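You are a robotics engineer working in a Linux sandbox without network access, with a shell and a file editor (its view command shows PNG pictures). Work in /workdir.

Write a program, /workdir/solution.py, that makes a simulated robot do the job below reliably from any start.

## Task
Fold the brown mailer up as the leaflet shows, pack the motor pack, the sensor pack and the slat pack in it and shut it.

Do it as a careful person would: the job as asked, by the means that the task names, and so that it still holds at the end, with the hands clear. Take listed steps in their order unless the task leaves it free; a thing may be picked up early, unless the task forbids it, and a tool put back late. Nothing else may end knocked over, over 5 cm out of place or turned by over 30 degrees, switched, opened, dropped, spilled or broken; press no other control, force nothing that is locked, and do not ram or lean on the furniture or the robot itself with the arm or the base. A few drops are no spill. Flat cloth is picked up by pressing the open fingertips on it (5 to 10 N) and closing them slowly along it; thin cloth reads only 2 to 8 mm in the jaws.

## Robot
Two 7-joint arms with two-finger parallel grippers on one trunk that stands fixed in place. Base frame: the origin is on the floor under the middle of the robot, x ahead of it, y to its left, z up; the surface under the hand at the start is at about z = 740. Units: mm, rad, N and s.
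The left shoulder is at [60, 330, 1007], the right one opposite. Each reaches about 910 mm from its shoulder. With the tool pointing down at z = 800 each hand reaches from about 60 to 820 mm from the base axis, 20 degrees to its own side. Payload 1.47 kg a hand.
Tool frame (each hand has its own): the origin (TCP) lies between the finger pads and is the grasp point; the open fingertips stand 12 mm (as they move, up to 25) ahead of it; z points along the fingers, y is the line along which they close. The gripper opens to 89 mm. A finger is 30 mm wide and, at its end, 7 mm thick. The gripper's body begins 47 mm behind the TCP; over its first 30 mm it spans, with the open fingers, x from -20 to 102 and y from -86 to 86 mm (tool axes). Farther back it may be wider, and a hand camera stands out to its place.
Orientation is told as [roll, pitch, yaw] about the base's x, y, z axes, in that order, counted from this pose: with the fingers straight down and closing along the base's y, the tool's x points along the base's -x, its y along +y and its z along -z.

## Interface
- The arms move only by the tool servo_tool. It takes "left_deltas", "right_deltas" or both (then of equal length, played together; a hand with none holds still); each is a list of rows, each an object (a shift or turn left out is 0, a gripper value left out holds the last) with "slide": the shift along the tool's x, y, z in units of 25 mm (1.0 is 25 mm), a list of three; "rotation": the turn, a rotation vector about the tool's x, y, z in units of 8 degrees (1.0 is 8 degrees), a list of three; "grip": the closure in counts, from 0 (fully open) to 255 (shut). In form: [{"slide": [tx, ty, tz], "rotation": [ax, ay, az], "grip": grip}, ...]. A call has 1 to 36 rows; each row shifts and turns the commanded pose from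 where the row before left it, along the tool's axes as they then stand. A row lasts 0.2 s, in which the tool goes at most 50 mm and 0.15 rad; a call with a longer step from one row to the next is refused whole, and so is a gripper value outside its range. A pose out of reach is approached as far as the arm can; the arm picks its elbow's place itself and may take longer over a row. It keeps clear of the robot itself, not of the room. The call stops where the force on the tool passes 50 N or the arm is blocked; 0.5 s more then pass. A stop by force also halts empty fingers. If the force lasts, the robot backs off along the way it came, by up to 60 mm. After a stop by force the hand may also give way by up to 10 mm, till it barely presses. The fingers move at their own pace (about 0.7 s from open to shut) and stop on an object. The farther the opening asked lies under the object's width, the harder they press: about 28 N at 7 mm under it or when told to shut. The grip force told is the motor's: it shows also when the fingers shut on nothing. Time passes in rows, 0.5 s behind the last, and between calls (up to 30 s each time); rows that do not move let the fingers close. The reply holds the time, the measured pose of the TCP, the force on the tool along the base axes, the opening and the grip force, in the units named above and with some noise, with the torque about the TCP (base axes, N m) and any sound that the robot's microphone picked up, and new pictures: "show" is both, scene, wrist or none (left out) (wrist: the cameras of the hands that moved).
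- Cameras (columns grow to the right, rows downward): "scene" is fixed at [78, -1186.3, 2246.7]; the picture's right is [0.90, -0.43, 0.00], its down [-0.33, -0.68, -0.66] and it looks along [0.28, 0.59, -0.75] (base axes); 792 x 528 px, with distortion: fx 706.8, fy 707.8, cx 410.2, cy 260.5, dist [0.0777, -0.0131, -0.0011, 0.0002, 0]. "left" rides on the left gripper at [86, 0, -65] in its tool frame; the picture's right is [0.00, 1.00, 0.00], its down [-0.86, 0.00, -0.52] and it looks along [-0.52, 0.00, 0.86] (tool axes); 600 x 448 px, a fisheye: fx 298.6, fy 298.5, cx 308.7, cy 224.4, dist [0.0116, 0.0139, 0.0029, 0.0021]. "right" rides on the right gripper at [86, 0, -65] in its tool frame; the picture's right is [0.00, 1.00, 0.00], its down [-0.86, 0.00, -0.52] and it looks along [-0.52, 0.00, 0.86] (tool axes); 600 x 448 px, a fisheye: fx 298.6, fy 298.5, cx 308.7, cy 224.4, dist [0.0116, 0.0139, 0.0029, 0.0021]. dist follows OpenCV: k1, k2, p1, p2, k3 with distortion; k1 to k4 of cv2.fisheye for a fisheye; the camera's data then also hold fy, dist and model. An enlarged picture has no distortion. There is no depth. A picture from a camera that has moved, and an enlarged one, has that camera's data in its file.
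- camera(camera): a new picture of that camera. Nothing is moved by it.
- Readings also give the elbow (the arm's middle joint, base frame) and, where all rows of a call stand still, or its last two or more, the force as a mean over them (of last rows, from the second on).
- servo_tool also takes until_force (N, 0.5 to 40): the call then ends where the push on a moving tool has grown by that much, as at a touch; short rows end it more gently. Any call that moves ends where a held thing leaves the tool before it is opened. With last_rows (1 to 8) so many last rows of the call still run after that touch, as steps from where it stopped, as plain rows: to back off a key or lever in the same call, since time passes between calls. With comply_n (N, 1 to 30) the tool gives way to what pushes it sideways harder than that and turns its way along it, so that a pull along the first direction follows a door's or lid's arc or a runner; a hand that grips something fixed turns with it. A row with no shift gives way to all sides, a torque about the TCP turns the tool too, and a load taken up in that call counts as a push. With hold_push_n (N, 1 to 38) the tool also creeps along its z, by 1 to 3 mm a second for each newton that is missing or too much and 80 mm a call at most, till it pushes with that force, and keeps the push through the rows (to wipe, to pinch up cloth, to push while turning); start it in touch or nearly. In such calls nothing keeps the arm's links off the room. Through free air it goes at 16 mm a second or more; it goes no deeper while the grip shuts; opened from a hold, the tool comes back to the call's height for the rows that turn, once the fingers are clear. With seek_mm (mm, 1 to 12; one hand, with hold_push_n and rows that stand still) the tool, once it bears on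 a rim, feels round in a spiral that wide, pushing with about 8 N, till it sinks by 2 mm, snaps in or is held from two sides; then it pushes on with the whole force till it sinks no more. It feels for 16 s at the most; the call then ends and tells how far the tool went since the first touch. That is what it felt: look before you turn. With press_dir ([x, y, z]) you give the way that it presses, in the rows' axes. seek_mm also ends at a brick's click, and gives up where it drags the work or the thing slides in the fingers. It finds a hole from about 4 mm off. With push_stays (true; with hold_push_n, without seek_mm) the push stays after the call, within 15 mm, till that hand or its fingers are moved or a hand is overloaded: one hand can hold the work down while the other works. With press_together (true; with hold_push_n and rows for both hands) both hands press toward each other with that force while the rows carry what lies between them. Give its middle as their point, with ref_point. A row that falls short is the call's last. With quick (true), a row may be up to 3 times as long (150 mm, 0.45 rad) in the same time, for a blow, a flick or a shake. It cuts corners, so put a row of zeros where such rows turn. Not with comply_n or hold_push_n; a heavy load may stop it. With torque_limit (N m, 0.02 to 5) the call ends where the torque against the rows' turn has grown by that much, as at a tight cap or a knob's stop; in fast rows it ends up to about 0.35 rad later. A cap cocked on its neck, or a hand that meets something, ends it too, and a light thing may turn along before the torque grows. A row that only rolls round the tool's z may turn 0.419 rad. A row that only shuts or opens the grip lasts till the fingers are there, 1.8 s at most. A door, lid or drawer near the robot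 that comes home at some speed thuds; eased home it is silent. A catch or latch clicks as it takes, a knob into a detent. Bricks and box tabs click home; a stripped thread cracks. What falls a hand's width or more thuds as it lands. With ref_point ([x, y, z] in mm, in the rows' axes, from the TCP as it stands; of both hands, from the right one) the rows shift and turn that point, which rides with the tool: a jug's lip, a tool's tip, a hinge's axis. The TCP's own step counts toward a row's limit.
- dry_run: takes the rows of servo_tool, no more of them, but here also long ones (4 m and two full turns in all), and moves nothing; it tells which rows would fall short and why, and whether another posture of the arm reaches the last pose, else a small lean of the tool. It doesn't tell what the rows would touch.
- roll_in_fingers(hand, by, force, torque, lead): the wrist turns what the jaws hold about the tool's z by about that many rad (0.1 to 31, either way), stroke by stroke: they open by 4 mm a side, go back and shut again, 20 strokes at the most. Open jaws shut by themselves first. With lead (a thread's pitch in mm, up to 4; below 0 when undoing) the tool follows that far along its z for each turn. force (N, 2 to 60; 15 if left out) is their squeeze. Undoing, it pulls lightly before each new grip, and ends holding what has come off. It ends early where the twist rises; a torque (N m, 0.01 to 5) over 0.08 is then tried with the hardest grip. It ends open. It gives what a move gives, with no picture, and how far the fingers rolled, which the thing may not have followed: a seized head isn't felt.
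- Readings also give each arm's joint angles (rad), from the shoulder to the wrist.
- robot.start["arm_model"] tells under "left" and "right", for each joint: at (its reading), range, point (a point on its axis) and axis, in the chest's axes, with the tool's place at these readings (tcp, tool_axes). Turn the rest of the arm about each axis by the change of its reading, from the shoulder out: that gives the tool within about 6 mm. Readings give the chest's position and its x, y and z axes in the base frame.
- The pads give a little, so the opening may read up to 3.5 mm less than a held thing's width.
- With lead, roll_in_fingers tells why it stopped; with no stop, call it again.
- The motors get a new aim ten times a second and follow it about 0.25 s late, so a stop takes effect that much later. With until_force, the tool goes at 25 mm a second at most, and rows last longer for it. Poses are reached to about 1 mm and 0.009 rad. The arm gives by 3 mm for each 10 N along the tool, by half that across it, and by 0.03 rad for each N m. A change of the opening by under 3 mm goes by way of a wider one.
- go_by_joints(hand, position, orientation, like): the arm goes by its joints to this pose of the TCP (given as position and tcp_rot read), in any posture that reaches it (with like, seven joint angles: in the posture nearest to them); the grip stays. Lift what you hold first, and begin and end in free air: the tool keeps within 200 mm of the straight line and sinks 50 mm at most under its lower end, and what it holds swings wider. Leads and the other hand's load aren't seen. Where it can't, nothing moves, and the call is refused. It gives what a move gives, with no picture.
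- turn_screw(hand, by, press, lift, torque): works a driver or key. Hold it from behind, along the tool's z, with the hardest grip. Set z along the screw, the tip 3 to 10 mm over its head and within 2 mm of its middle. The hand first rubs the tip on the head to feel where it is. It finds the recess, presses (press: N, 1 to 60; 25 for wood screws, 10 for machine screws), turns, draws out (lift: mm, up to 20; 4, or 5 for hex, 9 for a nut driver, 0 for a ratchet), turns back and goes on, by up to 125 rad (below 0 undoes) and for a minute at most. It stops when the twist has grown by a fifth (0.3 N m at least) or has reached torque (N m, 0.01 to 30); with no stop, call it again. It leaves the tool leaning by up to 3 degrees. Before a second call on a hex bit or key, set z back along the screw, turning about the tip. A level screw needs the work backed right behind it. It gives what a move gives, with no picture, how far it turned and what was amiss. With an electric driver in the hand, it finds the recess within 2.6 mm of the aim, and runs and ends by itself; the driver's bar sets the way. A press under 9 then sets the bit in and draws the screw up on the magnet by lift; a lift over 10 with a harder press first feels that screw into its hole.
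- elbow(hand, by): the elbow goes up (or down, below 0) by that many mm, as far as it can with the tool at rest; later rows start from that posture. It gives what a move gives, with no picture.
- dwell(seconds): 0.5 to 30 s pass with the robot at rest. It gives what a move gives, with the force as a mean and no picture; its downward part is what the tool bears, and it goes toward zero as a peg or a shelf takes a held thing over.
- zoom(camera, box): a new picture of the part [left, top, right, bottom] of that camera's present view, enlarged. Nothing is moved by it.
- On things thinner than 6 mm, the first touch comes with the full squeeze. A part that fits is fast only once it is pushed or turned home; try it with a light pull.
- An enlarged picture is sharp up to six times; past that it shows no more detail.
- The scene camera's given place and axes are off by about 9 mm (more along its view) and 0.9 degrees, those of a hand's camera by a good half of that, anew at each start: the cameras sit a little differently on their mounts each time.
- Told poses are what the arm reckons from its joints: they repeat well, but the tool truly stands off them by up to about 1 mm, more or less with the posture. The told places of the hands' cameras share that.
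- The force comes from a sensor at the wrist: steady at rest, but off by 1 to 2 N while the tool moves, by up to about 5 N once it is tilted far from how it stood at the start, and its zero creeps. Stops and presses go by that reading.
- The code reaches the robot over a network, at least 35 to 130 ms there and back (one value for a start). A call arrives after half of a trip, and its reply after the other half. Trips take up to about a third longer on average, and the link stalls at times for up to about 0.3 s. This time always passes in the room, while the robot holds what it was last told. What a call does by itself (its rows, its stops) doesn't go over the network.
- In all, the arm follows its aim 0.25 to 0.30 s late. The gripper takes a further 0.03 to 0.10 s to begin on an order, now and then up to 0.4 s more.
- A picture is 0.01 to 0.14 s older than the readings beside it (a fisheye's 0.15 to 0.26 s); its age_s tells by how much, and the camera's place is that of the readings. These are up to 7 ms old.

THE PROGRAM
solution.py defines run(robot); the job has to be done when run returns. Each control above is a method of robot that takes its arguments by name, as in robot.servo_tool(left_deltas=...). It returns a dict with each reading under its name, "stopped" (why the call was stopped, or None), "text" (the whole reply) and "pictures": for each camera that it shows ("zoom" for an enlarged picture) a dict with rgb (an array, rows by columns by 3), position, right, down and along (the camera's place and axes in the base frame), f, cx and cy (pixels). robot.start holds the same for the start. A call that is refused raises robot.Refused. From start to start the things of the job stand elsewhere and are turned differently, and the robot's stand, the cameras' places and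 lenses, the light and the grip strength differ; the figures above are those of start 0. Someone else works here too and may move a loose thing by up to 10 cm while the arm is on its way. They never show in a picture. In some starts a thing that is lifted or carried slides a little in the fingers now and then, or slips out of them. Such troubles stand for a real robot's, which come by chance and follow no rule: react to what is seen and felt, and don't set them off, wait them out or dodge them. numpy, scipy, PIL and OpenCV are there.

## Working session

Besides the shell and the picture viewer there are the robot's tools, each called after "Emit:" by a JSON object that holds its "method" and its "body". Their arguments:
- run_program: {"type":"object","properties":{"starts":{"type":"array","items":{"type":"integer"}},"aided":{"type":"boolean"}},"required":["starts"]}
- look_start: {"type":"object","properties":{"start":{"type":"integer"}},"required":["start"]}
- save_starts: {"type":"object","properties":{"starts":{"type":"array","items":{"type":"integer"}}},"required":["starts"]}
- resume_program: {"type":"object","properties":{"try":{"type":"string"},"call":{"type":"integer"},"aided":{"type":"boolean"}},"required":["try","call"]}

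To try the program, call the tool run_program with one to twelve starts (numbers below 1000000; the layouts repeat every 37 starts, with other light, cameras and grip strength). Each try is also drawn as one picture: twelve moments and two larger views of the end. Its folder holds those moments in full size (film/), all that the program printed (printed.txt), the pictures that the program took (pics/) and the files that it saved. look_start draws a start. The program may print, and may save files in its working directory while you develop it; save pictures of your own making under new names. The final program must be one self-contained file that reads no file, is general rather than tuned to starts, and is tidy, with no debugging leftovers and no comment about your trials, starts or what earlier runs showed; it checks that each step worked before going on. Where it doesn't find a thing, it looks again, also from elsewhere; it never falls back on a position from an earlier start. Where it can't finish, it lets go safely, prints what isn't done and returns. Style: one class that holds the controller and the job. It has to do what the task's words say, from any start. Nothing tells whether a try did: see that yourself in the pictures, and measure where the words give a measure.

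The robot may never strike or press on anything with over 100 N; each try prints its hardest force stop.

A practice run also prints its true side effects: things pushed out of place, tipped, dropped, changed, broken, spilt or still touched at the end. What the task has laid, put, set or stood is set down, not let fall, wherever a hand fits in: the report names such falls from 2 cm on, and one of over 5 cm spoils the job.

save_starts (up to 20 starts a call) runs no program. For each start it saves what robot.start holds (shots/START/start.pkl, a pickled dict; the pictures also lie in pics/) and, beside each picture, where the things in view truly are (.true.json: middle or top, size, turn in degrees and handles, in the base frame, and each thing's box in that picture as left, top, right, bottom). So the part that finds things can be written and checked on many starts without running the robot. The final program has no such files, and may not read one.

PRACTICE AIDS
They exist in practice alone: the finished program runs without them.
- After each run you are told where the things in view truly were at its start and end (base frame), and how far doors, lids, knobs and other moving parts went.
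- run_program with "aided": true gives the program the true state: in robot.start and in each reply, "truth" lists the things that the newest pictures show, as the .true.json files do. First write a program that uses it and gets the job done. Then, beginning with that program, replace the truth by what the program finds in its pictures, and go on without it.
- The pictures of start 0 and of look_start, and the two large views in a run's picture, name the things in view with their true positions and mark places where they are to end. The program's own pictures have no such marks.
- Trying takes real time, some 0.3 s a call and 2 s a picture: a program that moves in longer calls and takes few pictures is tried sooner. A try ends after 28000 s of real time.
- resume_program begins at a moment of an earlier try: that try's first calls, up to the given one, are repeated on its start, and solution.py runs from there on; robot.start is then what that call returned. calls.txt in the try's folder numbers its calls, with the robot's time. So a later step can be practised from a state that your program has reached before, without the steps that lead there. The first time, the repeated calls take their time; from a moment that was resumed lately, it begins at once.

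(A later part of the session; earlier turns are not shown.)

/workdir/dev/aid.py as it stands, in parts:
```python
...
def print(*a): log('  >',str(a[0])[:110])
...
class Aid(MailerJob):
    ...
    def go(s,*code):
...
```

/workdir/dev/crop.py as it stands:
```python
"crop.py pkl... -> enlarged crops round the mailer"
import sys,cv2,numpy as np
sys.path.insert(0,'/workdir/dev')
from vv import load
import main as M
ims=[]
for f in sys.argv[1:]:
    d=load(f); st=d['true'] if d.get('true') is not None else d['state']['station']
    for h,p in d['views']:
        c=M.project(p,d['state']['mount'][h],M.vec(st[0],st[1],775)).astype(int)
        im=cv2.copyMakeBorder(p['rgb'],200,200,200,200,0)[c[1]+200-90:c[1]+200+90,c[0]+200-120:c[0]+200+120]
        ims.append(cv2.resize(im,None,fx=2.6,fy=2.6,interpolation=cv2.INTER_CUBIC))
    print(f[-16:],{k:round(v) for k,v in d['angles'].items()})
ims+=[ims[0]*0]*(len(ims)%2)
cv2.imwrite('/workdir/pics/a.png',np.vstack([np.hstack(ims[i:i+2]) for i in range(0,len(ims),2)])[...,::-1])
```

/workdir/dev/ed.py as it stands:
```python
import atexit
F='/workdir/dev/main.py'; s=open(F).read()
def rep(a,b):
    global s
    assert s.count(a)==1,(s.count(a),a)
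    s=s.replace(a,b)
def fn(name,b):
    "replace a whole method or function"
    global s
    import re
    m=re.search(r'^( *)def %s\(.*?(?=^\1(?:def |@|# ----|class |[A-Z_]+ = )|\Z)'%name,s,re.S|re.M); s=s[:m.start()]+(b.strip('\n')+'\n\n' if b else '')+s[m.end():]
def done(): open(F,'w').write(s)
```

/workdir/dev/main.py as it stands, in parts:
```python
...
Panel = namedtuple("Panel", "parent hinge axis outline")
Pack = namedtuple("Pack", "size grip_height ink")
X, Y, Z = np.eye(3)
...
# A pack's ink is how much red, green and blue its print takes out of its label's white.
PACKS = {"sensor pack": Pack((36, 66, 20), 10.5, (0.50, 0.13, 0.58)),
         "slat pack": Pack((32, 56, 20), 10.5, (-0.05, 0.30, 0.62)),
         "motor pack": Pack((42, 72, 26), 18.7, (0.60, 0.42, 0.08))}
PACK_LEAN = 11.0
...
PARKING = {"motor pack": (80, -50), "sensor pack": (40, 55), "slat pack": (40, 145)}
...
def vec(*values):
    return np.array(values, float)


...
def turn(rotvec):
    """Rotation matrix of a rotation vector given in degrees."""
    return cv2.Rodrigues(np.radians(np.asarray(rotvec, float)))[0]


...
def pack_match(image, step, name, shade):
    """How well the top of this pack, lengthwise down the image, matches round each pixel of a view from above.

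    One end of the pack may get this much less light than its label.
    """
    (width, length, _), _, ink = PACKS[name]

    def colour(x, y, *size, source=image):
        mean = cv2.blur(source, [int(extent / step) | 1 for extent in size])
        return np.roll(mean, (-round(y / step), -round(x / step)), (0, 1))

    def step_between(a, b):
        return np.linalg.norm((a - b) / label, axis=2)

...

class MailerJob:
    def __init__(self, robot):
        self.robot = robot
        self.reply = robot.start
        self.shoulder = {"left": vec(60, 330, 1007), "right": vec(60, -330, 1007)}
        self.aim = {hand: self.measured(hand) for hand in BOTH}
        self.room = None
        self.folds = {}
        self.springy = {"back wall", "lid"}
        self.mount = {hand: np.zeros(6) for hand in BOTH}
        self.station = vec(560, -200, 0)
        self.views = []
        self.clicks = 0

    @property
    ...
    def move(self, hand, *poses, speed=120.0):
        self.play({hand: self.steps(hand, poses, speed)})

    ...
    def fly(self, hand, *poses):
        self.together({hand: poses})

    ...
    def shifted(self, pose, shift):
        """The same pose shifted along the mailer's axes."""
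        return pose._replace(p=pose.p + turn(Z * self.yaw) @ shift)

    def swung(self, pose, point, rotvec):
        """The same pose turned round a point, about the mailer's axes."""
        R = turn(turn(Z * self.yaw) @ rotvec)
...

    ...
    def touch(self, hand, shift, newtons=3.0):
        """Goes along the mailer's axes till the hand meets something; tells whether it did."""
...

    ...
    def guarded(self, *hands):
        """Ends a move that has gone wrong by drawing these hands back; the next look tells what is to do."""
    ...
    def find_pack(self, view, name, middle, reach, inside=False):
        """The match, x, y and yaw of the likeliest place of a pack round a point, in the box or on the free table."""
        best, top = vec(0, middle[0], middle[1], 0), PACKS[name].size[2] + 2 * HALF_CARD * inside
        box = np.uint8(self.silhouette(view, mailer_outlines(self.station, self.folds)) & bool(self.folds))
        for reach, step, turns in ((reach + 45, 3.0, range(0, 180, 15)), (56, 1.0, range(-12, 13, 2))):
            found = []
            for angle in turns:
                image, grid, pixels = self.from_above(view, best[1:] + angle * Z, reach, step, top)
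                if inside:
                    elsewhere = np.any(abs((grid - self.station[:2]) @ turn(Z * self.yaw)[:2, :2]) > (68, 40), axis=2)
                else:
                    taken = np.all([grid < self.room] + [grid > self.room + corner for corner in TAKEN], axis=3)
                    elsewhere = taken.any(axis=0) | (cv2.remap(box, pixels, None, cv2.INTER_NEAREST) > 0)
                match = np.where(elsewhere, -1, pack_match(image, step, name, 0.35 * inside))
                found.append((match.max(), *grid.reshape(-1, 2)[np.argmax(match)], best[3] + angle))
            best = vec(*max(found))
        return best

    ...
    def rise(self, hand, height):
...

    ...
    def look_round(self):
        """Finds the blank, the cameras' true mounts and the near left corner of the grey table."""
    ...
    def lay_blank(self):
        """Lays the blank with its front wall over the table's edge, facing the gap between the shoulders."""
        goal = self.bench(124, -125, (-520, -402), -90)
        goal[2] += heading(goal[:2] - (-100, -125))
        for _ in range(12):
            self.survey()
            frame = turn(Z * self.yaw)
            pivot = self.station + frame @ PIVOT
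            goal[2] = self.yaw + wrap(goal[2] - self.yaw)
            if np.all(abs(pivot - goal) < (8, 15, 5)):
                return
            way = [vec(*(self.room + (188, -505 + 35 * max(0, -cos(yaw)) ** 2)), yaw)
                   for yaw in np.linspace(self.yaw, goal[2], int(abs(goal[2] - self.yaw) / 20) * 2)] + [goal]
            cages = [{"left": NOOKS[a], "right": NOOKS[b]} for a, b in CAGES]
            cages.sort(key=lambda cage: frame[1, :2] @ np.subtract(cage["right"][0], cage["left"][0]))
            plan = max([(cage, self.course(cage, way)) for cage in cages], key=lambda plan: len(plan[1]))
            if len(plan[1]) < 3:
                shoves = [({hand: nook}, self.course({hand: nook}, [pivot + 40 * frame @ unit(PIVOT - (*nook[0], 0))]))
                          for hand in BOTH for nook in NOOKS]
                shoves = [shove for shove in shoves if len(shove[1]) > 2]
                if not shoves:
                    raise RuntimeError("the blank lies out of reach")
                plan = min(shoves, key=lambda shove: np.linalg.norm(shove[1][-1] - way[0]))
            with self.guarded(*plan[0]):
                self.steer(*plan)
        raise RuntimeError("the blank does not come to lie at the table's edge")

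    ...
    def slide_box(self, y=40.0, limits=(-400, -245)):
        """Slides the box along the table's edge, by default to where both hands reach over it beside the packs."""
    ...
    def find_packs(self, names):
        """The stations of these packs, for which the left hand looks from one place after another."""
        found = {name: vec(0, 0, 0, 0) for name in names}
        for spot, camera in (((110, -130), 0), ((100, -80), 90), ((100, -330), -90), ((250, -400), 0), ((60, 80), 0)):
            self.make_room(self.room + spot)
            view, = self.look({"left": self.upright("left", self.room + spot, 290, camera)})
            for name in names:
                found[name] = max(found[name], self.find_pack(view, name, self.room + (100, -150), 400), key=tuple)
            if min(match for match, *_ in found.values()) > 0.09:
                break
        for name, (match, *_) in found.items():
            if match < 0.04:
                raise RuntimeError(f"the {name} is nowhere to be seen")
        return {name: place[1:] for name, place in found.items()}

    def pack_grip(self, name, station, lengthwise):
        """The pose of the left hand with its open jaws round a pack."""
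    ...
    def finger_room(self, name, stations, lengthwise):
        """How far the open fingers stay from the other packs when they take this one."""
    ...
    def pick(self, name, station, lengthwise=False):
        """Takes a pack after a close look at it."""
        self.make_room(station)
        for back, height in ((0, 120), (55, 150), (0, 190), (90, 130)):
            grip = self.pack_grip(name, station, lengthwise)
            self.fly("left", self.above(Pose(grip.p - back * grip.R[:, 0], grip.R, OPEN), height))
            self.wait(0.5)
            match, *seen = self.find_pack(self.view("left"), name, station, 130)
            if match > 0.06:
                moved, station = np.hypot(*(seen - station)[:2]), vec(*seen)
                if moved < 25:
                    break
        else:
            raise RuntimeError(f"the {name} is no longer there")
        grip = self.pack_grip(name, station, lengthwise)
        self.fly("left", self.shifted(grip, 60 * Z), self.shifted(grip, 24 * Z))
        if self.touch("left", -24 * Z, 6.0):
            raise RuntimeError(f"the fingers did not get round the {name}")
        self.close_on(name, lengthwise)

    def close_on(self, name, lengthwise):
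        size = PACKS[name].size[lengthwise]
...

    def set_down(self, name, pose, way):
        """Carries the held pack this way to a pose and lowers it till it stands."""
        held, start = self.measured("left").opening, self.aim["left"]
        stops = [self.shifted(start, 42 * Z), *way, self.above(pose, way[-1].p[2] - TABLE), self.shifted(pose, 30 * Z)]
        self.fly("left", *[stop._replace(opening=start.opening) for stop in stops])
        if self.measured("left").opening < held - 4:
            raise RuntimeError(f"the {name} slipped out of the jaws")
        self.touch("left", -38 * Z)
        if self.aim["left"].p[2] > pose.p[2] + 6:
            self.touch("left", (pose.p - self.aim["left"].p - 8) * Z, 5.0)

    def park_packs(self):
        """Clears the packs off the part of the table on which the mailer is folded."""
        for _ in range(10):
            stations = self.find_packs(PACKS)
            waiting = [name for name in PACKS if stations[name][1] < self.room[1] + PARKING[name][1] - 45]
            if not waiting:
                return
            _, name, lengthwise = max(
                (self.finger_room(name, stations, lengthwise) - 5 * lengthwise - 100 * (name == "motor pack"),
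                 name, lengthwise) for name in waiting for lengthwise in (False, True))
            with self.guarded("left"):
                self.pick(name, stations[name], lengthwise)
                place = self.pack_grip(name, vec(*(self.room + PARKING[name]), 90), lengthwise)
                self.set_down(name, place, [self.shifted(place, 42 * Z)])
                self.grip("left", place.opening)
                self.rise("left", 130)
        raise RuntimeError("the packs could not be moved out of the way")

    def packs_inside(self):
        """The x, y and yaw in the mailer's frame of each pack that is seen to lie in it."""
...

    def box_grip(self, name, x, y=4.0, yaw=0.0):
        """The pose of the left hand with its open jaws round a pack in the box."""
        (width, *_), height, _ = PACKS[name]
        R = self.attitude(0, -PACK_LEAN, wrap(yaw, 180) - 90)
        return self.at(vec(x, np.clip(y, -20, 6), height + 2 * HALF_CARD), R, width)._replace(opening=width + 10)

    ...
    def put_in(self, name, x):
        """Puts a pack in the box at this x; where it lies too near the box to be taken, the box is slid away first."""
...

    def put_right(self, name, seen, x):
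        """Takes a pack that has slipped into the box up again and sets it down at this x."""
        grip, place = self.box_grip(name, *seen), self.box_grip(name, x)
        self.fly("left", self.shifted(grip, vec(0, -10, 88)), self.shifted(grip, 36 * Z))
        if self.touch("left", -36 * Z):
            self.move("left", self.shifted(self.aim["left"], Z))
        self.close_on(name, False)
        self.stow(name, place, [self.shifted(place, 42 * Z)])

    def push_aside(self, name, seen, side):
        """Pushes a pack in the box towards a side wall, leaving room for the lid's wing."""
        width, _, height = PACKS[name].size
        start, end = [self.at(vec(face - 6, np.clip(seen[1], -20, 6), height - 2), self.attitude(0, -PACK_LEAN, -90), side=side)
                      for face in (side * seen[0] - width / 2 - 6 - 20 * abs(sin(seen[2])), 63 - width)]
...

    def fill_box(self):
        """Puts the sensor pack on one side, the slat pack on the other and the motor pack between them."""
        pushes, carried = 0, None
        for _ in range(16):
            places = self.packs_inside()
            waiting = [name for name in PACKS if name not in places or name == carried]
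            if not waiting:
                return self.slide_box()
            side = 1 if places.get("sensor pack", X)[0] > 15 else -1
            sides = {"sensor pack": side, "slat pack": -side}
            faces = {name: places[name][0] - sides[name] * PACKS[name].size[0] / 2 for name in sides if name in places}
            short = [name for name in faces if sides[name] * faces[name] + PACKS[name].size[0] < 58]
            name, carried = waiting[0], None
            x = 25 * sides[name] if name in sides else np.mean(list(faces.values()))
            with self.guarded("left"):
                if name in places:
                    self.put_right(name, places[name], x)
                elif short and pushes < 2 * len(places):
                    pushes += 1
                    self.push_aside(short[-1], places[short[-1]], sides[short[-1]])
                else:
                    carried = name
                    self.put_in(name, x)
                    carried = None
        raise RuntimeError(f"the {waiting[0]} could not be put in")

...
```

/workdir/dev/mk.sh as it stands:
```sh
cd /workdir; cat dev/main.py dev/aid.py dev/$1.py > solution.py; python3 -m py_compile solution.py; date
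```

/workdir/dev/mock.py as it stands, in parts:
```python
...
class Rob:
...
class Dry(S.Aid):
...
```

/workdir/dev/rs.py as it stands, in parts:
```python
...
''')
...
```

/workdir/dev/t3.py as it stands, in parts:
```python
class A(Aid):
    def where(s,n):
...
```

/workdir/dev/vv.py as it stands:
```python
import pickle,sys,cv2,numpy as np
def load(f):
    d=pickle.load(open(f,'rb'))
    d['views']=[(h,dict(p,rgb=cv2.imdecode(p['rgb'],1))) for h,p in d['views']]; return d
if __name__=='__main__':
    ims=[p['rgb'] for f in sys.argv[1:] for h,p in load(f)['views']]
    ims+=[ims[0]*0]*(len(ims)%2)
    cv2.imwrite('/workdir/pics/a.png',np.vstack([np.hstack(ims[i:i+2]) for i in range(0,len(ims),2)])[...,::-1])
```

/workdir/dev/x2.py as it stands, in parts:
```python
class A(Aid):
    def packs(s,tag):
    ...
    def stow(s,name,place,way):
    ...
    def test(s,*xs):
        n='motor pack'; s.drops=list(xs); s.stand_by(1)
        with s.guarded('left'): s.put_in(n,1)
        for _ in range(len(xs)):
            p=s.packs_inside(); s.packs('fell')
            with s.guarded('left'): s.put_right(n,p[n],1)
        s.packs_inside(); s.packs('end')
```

```bash
cd /workdir; d=$(ls -td runs/*/ | head -1); cat ${d}log.txt | cut -c1-170; python3 dev/crop.py $(ls ${d}*_inside.pkl | grep -v packs_) > /dev/null
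```

```text
    755.1 heard: thud
  > Drawing back: dropped.
packs_ins #381  m4 432,41,90   liw=88 low=90 lwt=92 rfe=90 riw=86 row=90 rwt=93 
   in -45,47,3 match 42,45,49 |-46,6,13,0 |46,5,13,0 |2,-9,16,-1
fell |-46,6,13,0,0 |46,5,13,0,0 |2,-9,16,-1,0
  > Drawing back: dropped.
packs_ins #396  m4 432,41,90   bw=89 fw=89 
   in -45,50 match 40,2,28 |-46,6,13,0 |45,5,13,0 |44,-13,36,4
fell |-46,6,13,0,0 |45,5,13,0,0 |44,-13,36,4,0
  > Drawing back: the jaws did not close on the motor pack.
packs_ins #409  m4 432,45,91    
   in -46,50 match 40,0,27 |-46,6,13,0 |46,4,13,0 |45,-14,36,4
fell |-46,6,13,0,0 |46,4,13,0,0 |45,-14,36,4,0
  > Drawing back: the jaws did not close on the motor pack.
packs_ins #422  m4 432,48,92    
   in -45,50 match 39,0,28 |-46,6,13,0 |46,3,13,0 |45,-15,36,4
end |-46,6,13,0,0 |46,3,13,0,0 |45,-15,36,4,0
END 822.0 
```

View /workdir/pics/a.png

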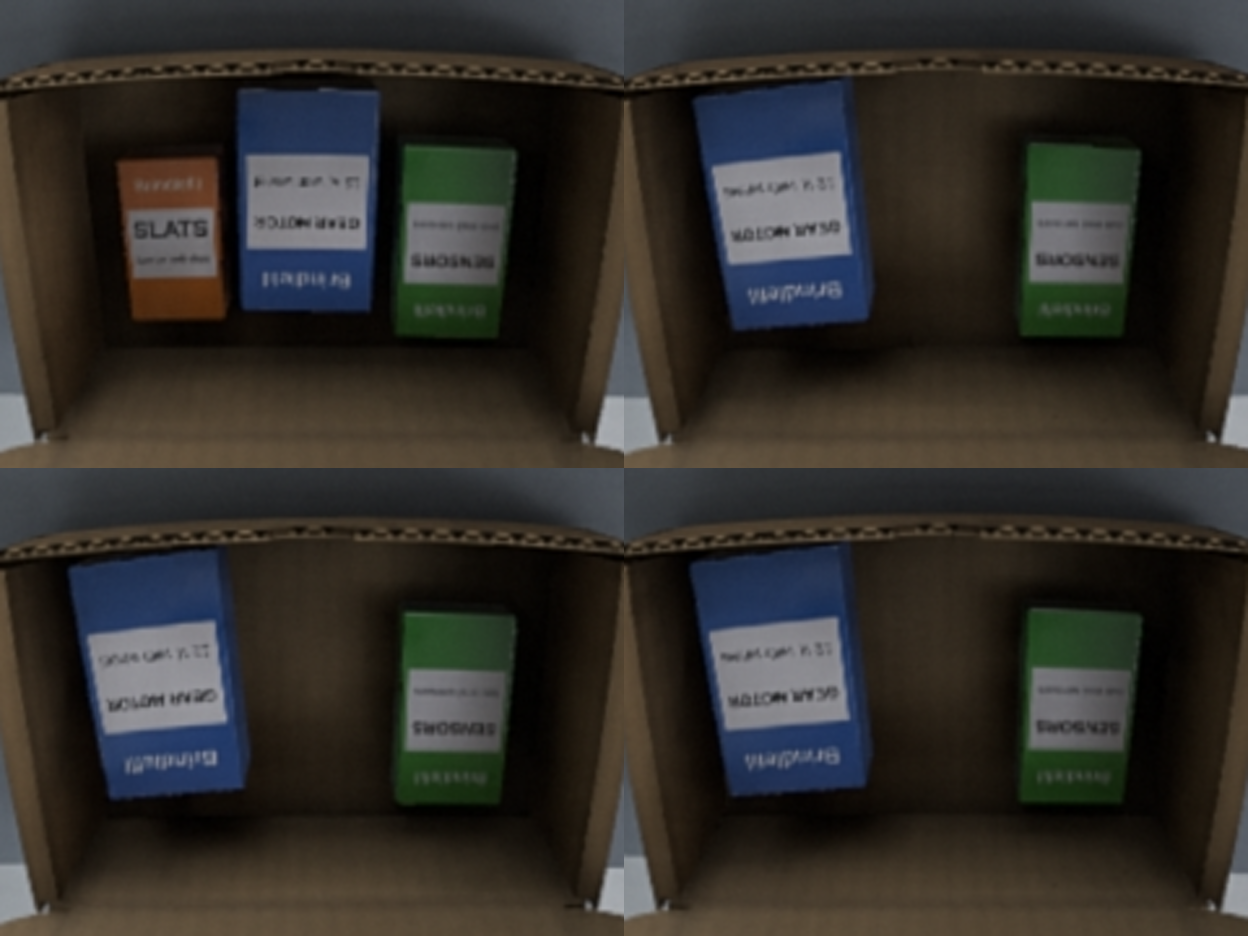

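```bash
cd /workdir/dev && python3 - <<'E'
from ed import *
fn('put_right','''    def put_right(self, name, seen, x):
        """Takes a pack that has slipped into the box up again, leaning away from the side wall, and sets it down at x."""
        # Off the middle, the motor pack lies on a neighbour, where it is nearer to the camera and seems farther out.
        lift = np.clip(abs(seen[0]) - 14, 0, 20) * (name == "motor pack")
        grip = self.shifted(self.box_grip(name, *seen), lift * vec(-seen[0] / 190, -0.2, 1))
        grip = self.swung(grip, grip.p + 24 * grip.R[:, 2], -seen[0] / 3.5 * Y)
        place, inward = self.box_grip(name, x), grip.R[:, 2] @ turn(Z * self.yaw)
        self.fly("left", self.shifted(grip, -90 * inward), self.shifted(grip, -46 * inward))
        if self.touch("left", 47 * inward):
            self.move("left", self.shifted(self.aim["left"], Z))
        self.close_on(name, False)
        self.stow(name, place, [self.shifted(place, 42 * Z)])
''')
fn('fill_box','''    def fill_box(self):
        """Puts the sensor pack on one side, the slat pack on the other and the motor pack between them."""
        pushes, slipped = 0, None
        for _ in range(16):
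            places = self.packs_inside()
            name = slipped or next((name for name in PACKS if name not in places), None)
            if name is None:
                return self.slide_box()
            side = 1 if places.get("sensor pack", X)[0] > 15 else -1
            sides = {"sensor pack": side, "slat pack": -side}
            short = [other for other in sides
                     if other in places and sides[other] * places[other][0] + PACKS[other].size[0] / 2 < 58]
            x, slipped = 25 * sides[name] if name in sides else -2 * side, None
            with self.guarded("left"):
                if name in places:
                    self.put_right(name, places[name], x)
                elif short and pushes < 3 * len(places):
                    pushes += 1
                    self.push_aside(short[-1], places[short[-1]], sides[short[-1]])
                else:
                    slipped = name
                    self.put_in(name, x)
                    slipped = None
        raise RuntimeError(f"the {name} could not be put in")
''')
rep("stops = [self.shifted(start, 42 * Z), *way,","stops = [start._replace(p=start.p - 43 * start.R[:, 2]), *way,")
done()
E
cd /workdir; python3 dev/rs.py 060_start399 364 'test(44,20,60)' dev/x2.py
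```

```text
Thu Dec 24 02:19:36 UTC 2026
```

Emit:
{"method": "resume_program", "body": {"try": "060_start399", "call": 364, "aided": true}}

```text
start 399: the program ran to its end; ended at 787 s after 36 calls; force stops 0; side effects: spare motor was dropped, not set down; motor pack was let fall 8 cm into its place; picture: runs/065_start399/film.png
truly, at the start (base frame, mm): brown mailer middle [508.0, -91.0, 741.0], turned -120.0 degrees; motor pack middle [450.0, 154.0, 753.0], turned 146.0 degrees; brown mailer inside top [511.0, -93.0, 743.0], turned -120.0 degrees; sensor pack middle [421.0, 275.0, 750.0], turned -6.0 degrees; slat pack middle [399.0, 54.0, 750.0], turned 72.0 degrees; brown mailer left front ear middle [489.0, 45.0, 741.0], turned to -0.0 degrees (shut 90.0, open 0.0); brown mailer right outer wall middle [449.0, -194.0, 741.0], turned to -0.0 degrees (shut 90.0, open 0.0); brown mailer right wall top middle [432.0, -223.0, 741.0], turned to 0.0 degrees (shut 90.0, open 0.0); brown mailer right front ear middle [382.0, -144.0, 741.0], turned to -0.0 degrees (shut 90.0, open 0.0); brown mailer right inner wall middle [416.0, -252.0, 741.0], turned to 0.0 degrees (shut 90.0, open 0.0); folded pink t-shirt middle [650.0, 247.0, 771.0], turned -89.0 degrees; brown mailer left inner wall middle [600.0, 71.0, 741.0], turned to 0.0 degrees (shut 90.0, open 0.0); brown mailer right back ear middle [526.0, -226.0, 741.0], turned to 0.0 degrees (shut 90.0, open 0.0); brown mailer left wall top middle [583.0, 42.0, 741.0], turned to 0.0 degrees (shut 90.0, open 0.0); brown mailer front wall middle [435.0, -49.0, 741.0], turned to 0.0 degrees (shut 90.0, open 0.0); brown mailer left outer wall middle [567.0, 13.0, 741.0], turned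 to -0.0 degrees (shut 90.0, open 0.0)
truly, at the end (base frame, mm): brown mailer middle [434.0, 46.0, 741.0], turned 91.0 degrees; motor pack middle [450.0, 34.0, 768.0], turned -86.0 degrees; brown mailer inside top [430.0, 46.0, 743.0], turned 91.0 degrees; sensor pack middle [429.0, 0.0, 753.0], turned 91.0 degrees; slat pack middle [429.0, 93.0, 753.0], turned -88.0 degrees; brown mailer right lid wing middle [376.0, 144.0, 855.0], turned to 1.2 degrees (shut 90.0, open 0.0); brown mailer right wall top middle [432.0, 131.0, 802.0], turned to 92.8 degrees (shut 90.0, open 0.0); brown mailer right front ear middle [463.0, 132.0, 771.0], turned to 89.5 degrees (shut 90.0, open 0.0); brown mailer right outer wall middle [432.0, 134.0, 772.0], turned to 89.5 degrees (shut 90.0, open 0.0); brown mailer right inner wall middle [432.0, 127.0, 772.0], turned to 86.5 degrees (shut 90.0, open 0.0); folded pink t-shirt middle [650.0, 247.0, 771.0], turned -89.0 degrees; brown mailer tuck flap middle [375.0, 45.0, 934.0], turned to 0.7 degrees (shut 90.0, open 0.0); brown mailer left lid wing middle [380.0, -54.0, 855.0], turned to 1.2 degrees (shut 90.0, open 0.0); brown mailer lid middle [377.0, 45.0, 855.0], turned to -0.9 degrees (shut 90.0, open 0.0); folded pink t-shirt middle [658.0, 252.0, 750.0], turned -91.0 degrees; brown mailer front wall middle [488.0, 47.0, 772.0], turned to 88.6 degrees (shut 90.0, open 0.0)
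truly, parts that move: brown mailer left front ear turns from 90 (shut) to 0 (open) degrees: -0 at the start, -0 to 89.5 on the way, 89.5 at the end; brown mailer right outer wall turns from 90 (shut) to 0 (open) degrees: -0 at the start, -0 to 89.5 on the way, 89.5 at the end; brown mailer right wall top turns from 90 (shut) to 0 (open) degrees: 0 at the start, 0 to 92.8 on the way, 92.8 at the end; brown mailer right front ear turns from 90 (shut) to 0 (open) degrees: -0 at the start, -0 to 89.5 on the way, 89.5 at the end; brown mailer right inner wall turns from 90 (shut) to 0 (open) degrees: 0 at the start, 0 to 86.5 on the way, 86.5 at the end; brown mailer left inner wall turns from 90 (shut) to 0 (open) degrees: 0 at the start, 0 to 87.8 on the way, 87.8 at the end; brown mailer right back ear turns from 90 (shut) to 0 (open) degrees: 0 at the start, 0 to 0 on the way, 0 at the end; brown mailer left wall top turns from 90 (shut) to 0 (open) degrees: 0 at the start, 0 to 91.5 on the way, 91.5 at the end
```

```bash
cd /workdir; d=$(ls -td runs/*/ | head -1); cat ${d}log.txt | cut -c1-170 | grep -v packs_ins
```

```text
  > Drawing back: dropped.
   in -45,50 match 39,0,30 |-46,6,13,0 |46,5,13,0 |44,-9,36,2
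fell |-46,6,13,0,0 |46,5,13,0,0 |44,-9,36,2,0
  > Drawing back: dropped.
   in -49,47 match 17,42,1 |-46,6,13,0 |47,4,13,1 |-12,-16,28,3
fell |-46,6,13,0,0 |47,4,13,1,0 |-12,-16,28,3,119
FAIL test(44,20,60) 786.5 KeyError('motor pack') ['test:1467']
  . go 786.5 434,46,91 0 
```

```bash
cd /workdir; d=$(ls -td runs/*/ | head -1); python3 dev/crop.py $(ls ${d}*_inside.pkl | tail -2) > /dev/null; python3 -c "
import cv2; a=cv2.imread('pics/a.png'); cv2.imwrite('pics/a.png',cv2.resize(a,None,fx=.7,fy=.7))"
```

```text
(no output)
```

View /workdir/pics/a.png

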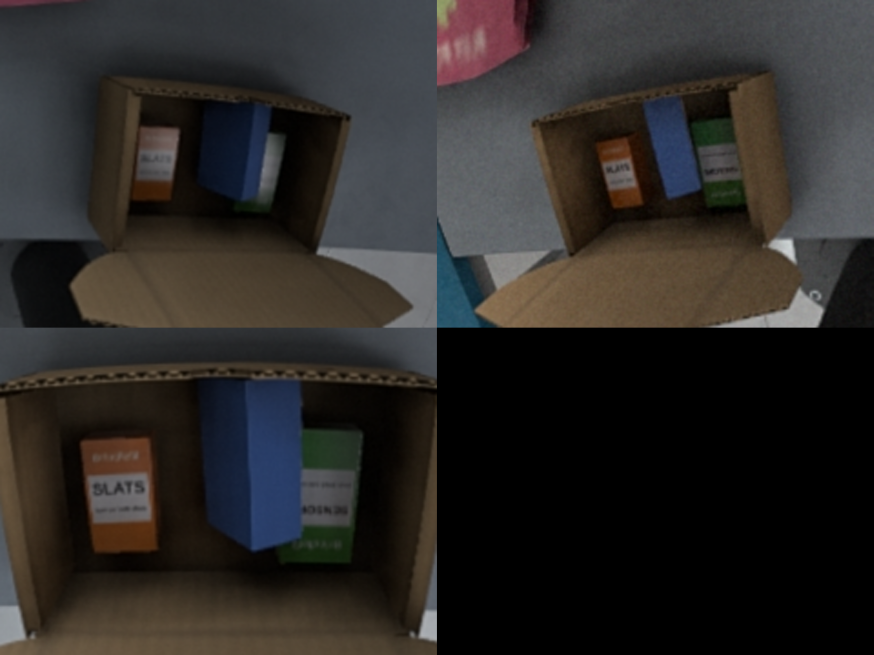

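```bash
cd /workdir/dev && python3 - <<'E'
from ed import *
rep('''class MailerJob:''','''def plain_match(image, step, name):
    """The same for a pack that has tumbled over and shows only its colour."""
    (_, length, height), _, _, (low, high) = PACKS[name]
    hue, saturation, value = cv2.split(cv2.cvtColor(cv2.blur(image, (3, 3)), cv2.COLOR_RGB2HSV))
    coloured = np.float32((hue > low) & (hue < high) & (saturation > 0.5) & (saturation * value > 24))
    return 0.11 * cv2.GaussianBlur(coloured, (0, 0), 0.4 * height / step, sigmaY=0.35 * length / step)


class MailerJob:''')
rep('"size grip_height ink")','"size grip_height ink hues")')
rep("(0.50, 0.13, 0.58))","(0.50, 0.13, 0.58), (85, 140))"); rep("(-0.05, 0.30, 0.62))","(-0.05, 0.30, 0.62), (10, 27))"); rep("(0.60, 0.42, 0.08))","(0.60, 0.42, 0.08), (210, 240))")
rep("(width, length, _), _, ink = PACKS[name]","(width, length, _), _, ink, _ = PACKS[name]")
rep("(width, *_), height, _ = PACKS[name]","(width, *_), height, *_ = PACKS[name]")
rep('''        self.views = []
''','''        self.views = []
        self.tumbled = set()
''')
rep('''                match = np.where(elsewhere, -1, pack_match(image, step, name, 0.35 * inside))
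''','''                match = pack_match(image, step, name, 0.35 * inside)
                if name in self.tumbled:
                    match = np.maximum(match, plain_match(image, step, name))
                match[elsewhere] = -1
''')
rep('''        for name, (match, *_) in found.items():
            if match < 0.04:
                raise RuntimeError(f"the {name} is nowhere to be seen")
''','''        unseen = [name for name, (match, *_) in found.items() if match < 0.04]
        if unseen:
            self.tumbled.update(unseen)
            raise RuntimeError(f"the {unseen[0]} is nowhere to be seen")
''')
fn('close_on','''    def close_on(self, name):
        opening = self.grip("left", PACKS[name].size[2] - 9)
        if np.all(abs(opening + 1.5 - vec(*PACKS[name].size)) > 4):
            raise RuntimeError(f"the jaws did not close on the {name}")
''')
rep("self.close_on(name, lengthwise)","self.close_on(name)"); rep("self.close_on(name, False)","self.close_on(name)")
fn('park_packs','''    def park(self, name, station, lengthwise):
        self.pick(name, station, lengthwise)
        place = self.pack_grip(name, vec(*(self.room + PARKING[name]), 90), lengthwise)
        self.set_down(name, place, [self.shifted(place, 42 * Z)])
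        self.grip("left", place.opening)
        self.rise("left", 130)

    def park_packs(self):
        """Clears the packs off the part of the table on which the mailer is folded."""
        for _ in range(10):
            with self.guarded("left"):
                stations = self.find_packs(PACKS)
                waiting = [name for name in PACKS if stations[name][1] < self.room[1] + PARKING[name][1] - 45]
                if not waiting:
                    return
                _, name, lengthwise = max(
                    (self.finger_room(name, stations, lengthwise) - 5 * lengthwise - 100 * (name == "motor pack"),
                     name, lengthwise) for name in waiting for lengthwise in (False, True))
                self.park(name, stations[name], lengthwise)
        raise RuntimeError("the packs could not be moved out of the way")
''')
rep('''        grip = self.swung(grip, grip.p + 24 * grip.R[:, 2], -seen[0] / 3.5 * Y)
''','''        grip = self.swung(grip, grip.p + 24 * grip.R[:, 2], -seen[0] / 3.5 * Y)
        grip = grip._replace(opening=grip.opening + 10 * (name in self.tumbled))
''')
done()
E
cd /workdir; cat >> dev/x2.py <<'E'
    def test2(s,*xs):
        s.drops=list(xs); s.fill_box(); s.packs('end')
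E
python3 dev/rs.py 060_start399 364 'test2(20)' dev/x2.py
```

```text
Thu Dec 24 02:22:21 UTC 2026
```

Emit:
{"method": "resume_program", "body": {"try": "060_start399", "call": 364, "aided": true}}

```text
start 399: the program ran to its end; ended at 859 s after 75 calls; force stops 0; side effects: none; picture: runs/066_start399/film.png
truly, at the start (base frame, mm): brown mailer middle [508.0, -91.0, 741.0], turned -120.0 degrees; motor pack middle [450.0, 154.0, 753.0], turned 146.0 degrees; brown mailer inside top [511.0, -93.0, 743.0], turned -120.0 degrees; sensor pack middle [421.0, 275.0, 750.0], turned -6.0 degrees; slat pack middle [399.0, 54.0, 750.0], turned 72.0 degrees; brown mailer left front ear middle [489.0, 45.0, 741.0], turned to -0.0 degrees (shut 90.0, open 0.0); brown mailer right outer wall middle [449.0, -194.0, 741.0], turned to -0.0 degrees (shut 90.0, open 0.0); brown mailer right wall top middle [432.0, -223.0, 741.0], turned to 0.0 degrees (shut 90.0, open 0.0); brown mailer right front ear middle [382.0, -144.0, 741.0], turned to -0.0 degrees (shut 90.0, open 0.0); brown mailer right inner wall middle [416.0, -252.0, 741.0], turned to 0.0 degrees (shut 90.0, open 0.0); folded pink t-shirt middle [650.0, 247.0, 771.0], turned -89.0 degrees; brown mailer left inner wall middle [600.0, 71.0, 741.0], turned to 0.0 degrees (shut 90.0, open 0.0); brown mailer right back ear middle [526.0, -226.0, 741.0], turned to 0.0 degrees (shut 90.0, open 0.0); brown mailer left wall top middle [583.0, 42.0, 741.0], turned to 0.0 degrees (shut 90.0, open 0.0); brown mailer front wall middle [435.0, -49.0, 741.0], turned to 0.0 degrees (shut 90.0, open 0.0); brown mailer left outer wall middle [567.0, 13.0, 741.0], turned to -0.0 degrees (shut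 90.0, open 0.0)
truly, at the end (base frame, mm): brown mailer middle [432.0, 44.0, 741.0], turned 91.0 degrees; motor pack middle [432.0, 42.0, 764.0], turned 176.0 degrees; brown mailer inside top [428.0, 44.0, 743.0], turned 91.0 degrees; sensor pack middle [427.0, -1.0, 753.0], turned 88.0 degrees; slat pack middle [427.0, 90.0, 753.0], turned -89.0 degrees; brown mailer right lid wing middle [375.0, 143.0, 855.0], turned to 1.2 degrees (shut 90.0, open 0.0); brown mailer right wall top middle [431.0, 129.0, 802.0], turned to 92.8 degrees (shut 90.0, open 0.0); brown mailer right front ear middle [462.0, 129.0, 771.0], turned to 89.5 degrees (shut 90.0, open 0.0); brown mailer right outer wall middle [431.0, 132.0, 772.0], turned to 89.5 degrees (shut 90.0, open 0.0); brown mailer right inner wall middle [431.0, 125.0, 772.0], turned to 86.5 degrees (shut 90.0, open 0.0); folded pink t-shirt middle [650.0, 247.0, 771.0], turned -89.0 degrees; brown mailer tuck flap middle [374.0, 43.0, 934.0], turned to 0.7 degrees (shut 90.0, open 0.0); brown mailer left lid wing middle [377.0, -56.0, 855.0], turned to 1.2 degrees (shut 90.0, open 0.0); brown mailer lid middle [376.0, 43.0, 855.0], turned to -0.9 degrees (shut 90.0, open 0.0); folded pink t-shirt middle [658.0, 252.0, 750.0], turned -91.0 degrees; brown mailer front wall middle [487.0, 44.0, 772.0], turned to 88.5 degrees (shut 90.0, open 0.0)
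truly, parts that move: brown mailer left front ear turns from 90 (shut) to 0 (open) degrees: -0 at the start, -0 to 89.5 on the way, 89.5 at the end; brown mailer right outer wall turns from 90 (shut) to 0 (open) degrees: -0 at the start, -0 to 89.5 on the way, 89.5 at the end; brown mailer right wall top turns from 90 (shut) to 0 (open) degrees: 0 at the start, 0 to 92.8 on the way, 92.8 at the end; brown mailer right front ear turns from 90 (shut) to 0 (open) degrees: -0 at the start, -0 to 89.5 on the way, 89.5 at the end; brown mailer right inner wall turns from 90 (shut) to 0 (open) degrees: 0 at the start, 0 to 86.5 on the way, 86.5 at the end; brown mailer left inner wall turns from 90 (shut) to 0 (open) degrees: 0 at the start, 0 to 87.8 on the way, 87.8 at the end; brown mailer right back ear turns from 90 (shut) to 0 (open) degrees: 0 at the start, 0 to 0 on the way, 0 at the end; brown mailer left wall top turns from 90 (shut) to 0 (open) degrees: 0 at the start, 0 to 91.5 on the way, 91.5 at the end
```

```bash
cd /workdir; d=$(ls -td runs/*/ | head -1); cat ${d}log.txt | cut -c1-170 | grep -v packs_ins | head -50
```

```text
   in -45,47 match 38,42,0 |-46,6,13,0 |46,5,13,0 |292,-7,13,0
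  > Drawing back: dropped.
   in -46,47 match 37,43,0 |-46,6,13,0 |46,5,13,0 |-9,-8,24,-4
  pack motor pack 400 0.025 -227,606,67 440,32,764 90
  pack motor pack 400 0.013 -21,342,-46 440,32,764 90
  pack motor pack 400 0.008 -84,273,19 440,32,764 90
  pack motor pack 400 0.004 -43,315,13 440,32,764 90
  pack motor pack 400 0.015 -237,363,-67 440,32,764 90
  > Drawing back: the motor pack is nowhere to be seen.
   in -45,47,-8 match 38,42,8 |-46,6,13,0 |46,5,13,0 |-9,-8,24,-4
   in -45,46,-2 match 39,44,8 |-45,6,13,-3 |46,4,13,0 |-2,0,24,85
end |-45,5,13,-3,0 |46,5,13,0,0 |-2,0,24,85,90
END 858.5 
```

```bash
cd /workdir/dev && python3 - <<'E'
from ed import *
rep('''int(abs(goal[2] - self.yaw) / 20) * 2)] + [goal]
''','''int(abs(goal[2] - self.yaw) / 20) * 2)]
            past_shirts = vec(*(self.room + (158, -472)), goal[2])
            way += [past_shirts, goal] if way or pivot[0] > past_shirts[0] + 10 else [goal]
''')
done()
E
cd /workdir; sh dev/mk.sh t1; cat > /tmp/all.py <<'E'
import json,glob,sys
out=[]
for s in range(37):
    T={t['name']:t for f in glob.glob(f'shots/{s}/pics/*.true.json')+glob.glob(f'shots/{s}/*.true.json') for t in (lambda d:d if isinstance(d,list) else d['things'])(json.load(open(f)))}
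    m=T['brown mailer']; c=T['motor clamp']['centre']
    out.append('%d,%d,%d,%d,%d'%(c[0]-500,c[1]-455,*m['centre'][:2],m['yaw']))
print(*out)
E
python3 /tmp/all.py > /tmp/lay.txt; cat /tmp/lay.txt; cat > /tmp/m2.py <<'E'
import sys; sys.path.insert(0,'/workdir/dev')
from mock import *
for arg in open('/tmp/lay.txt').read().split():
    dx,dy,x,y,yaw=eval(arg); r=Rob(0); j=r.job=Dry(r); j.d=vec(dx,dy); j.first=vec(x,y,yaw); j.P={}
    j.go('look_round()','lay_blank()')
    if r.worst or j.robot.n>50: print(arg,j.robot.n,*[(*k,v[0]) for k,v in r.worst.items()])
print(*[l for l in open('log.txt') if 'FAIL' in l or '>' in l])
E
timeout 550 python3 /tmp/m2.py | sed "s/np.float64//g; s/[',()]//g" | cut -c1-150
```

```text
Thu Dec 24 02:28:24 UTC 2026
Traceback (most recent call last):
  File "/tmp/all.py", line 5, in <module>
    m=T['brown mailer']; c=T['motor clamp']['centre']
                           ~^^^^^^^^^^^^^^^
KeyError: 'motor clamp'
```

```bash
cd /workdir; sed -i "s/c=T\['motor clamp'\]\['centre'\]/c=T['motor clamp']['centre'] if 'motor clamp' in T else [50*round((a-b)\/50)+e for a,b,e in zip(T['folded pink t-shirt']['centre'],(654,150),(500,455))] if 'folded pink t-shirt' in T else None\n    if c is None: continue/" /tmp/all.py; python3 /tmp/all.py > /tmp/lay.txt; wc -w /tmp/lay.txt; echo " 50,-50,569,-215,-98" >> /tmp/lay.txt; timeout 550 python3 /tmp/m2.py | sed "s/np.float64//g; s/[',()]/ /g; s/  */ /g" | cut -c1-150
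```

```text
27 /tmp/lay.txt
0 0 477 -238 -52 24 steer left shirt 8.2 
0 0 588 -286 39 32 steer right basket 2.2 steer left shirt 8.2 
0 0 564 -198 -74 23 steer left shirt 10.7 
0 0 599 -153 116 32 steer left shirt -6.0 
50 0 615 -107 -150 31 steer left shirt 0.2 
50 0 594 -233 -39 24 steer left shirt 8.4 
0 -100 577 -309 -150 30 steer right basket 8.1 steer left shirt 5.9 
50 -50 639 -279 126 32 steer right basket 1.2 steer left shirt 2.2 
100 0 592 -246 -61 24 steer left shirt 8.4 
0 0 566 -161 -122 24 steer left shirt 2.4 
```

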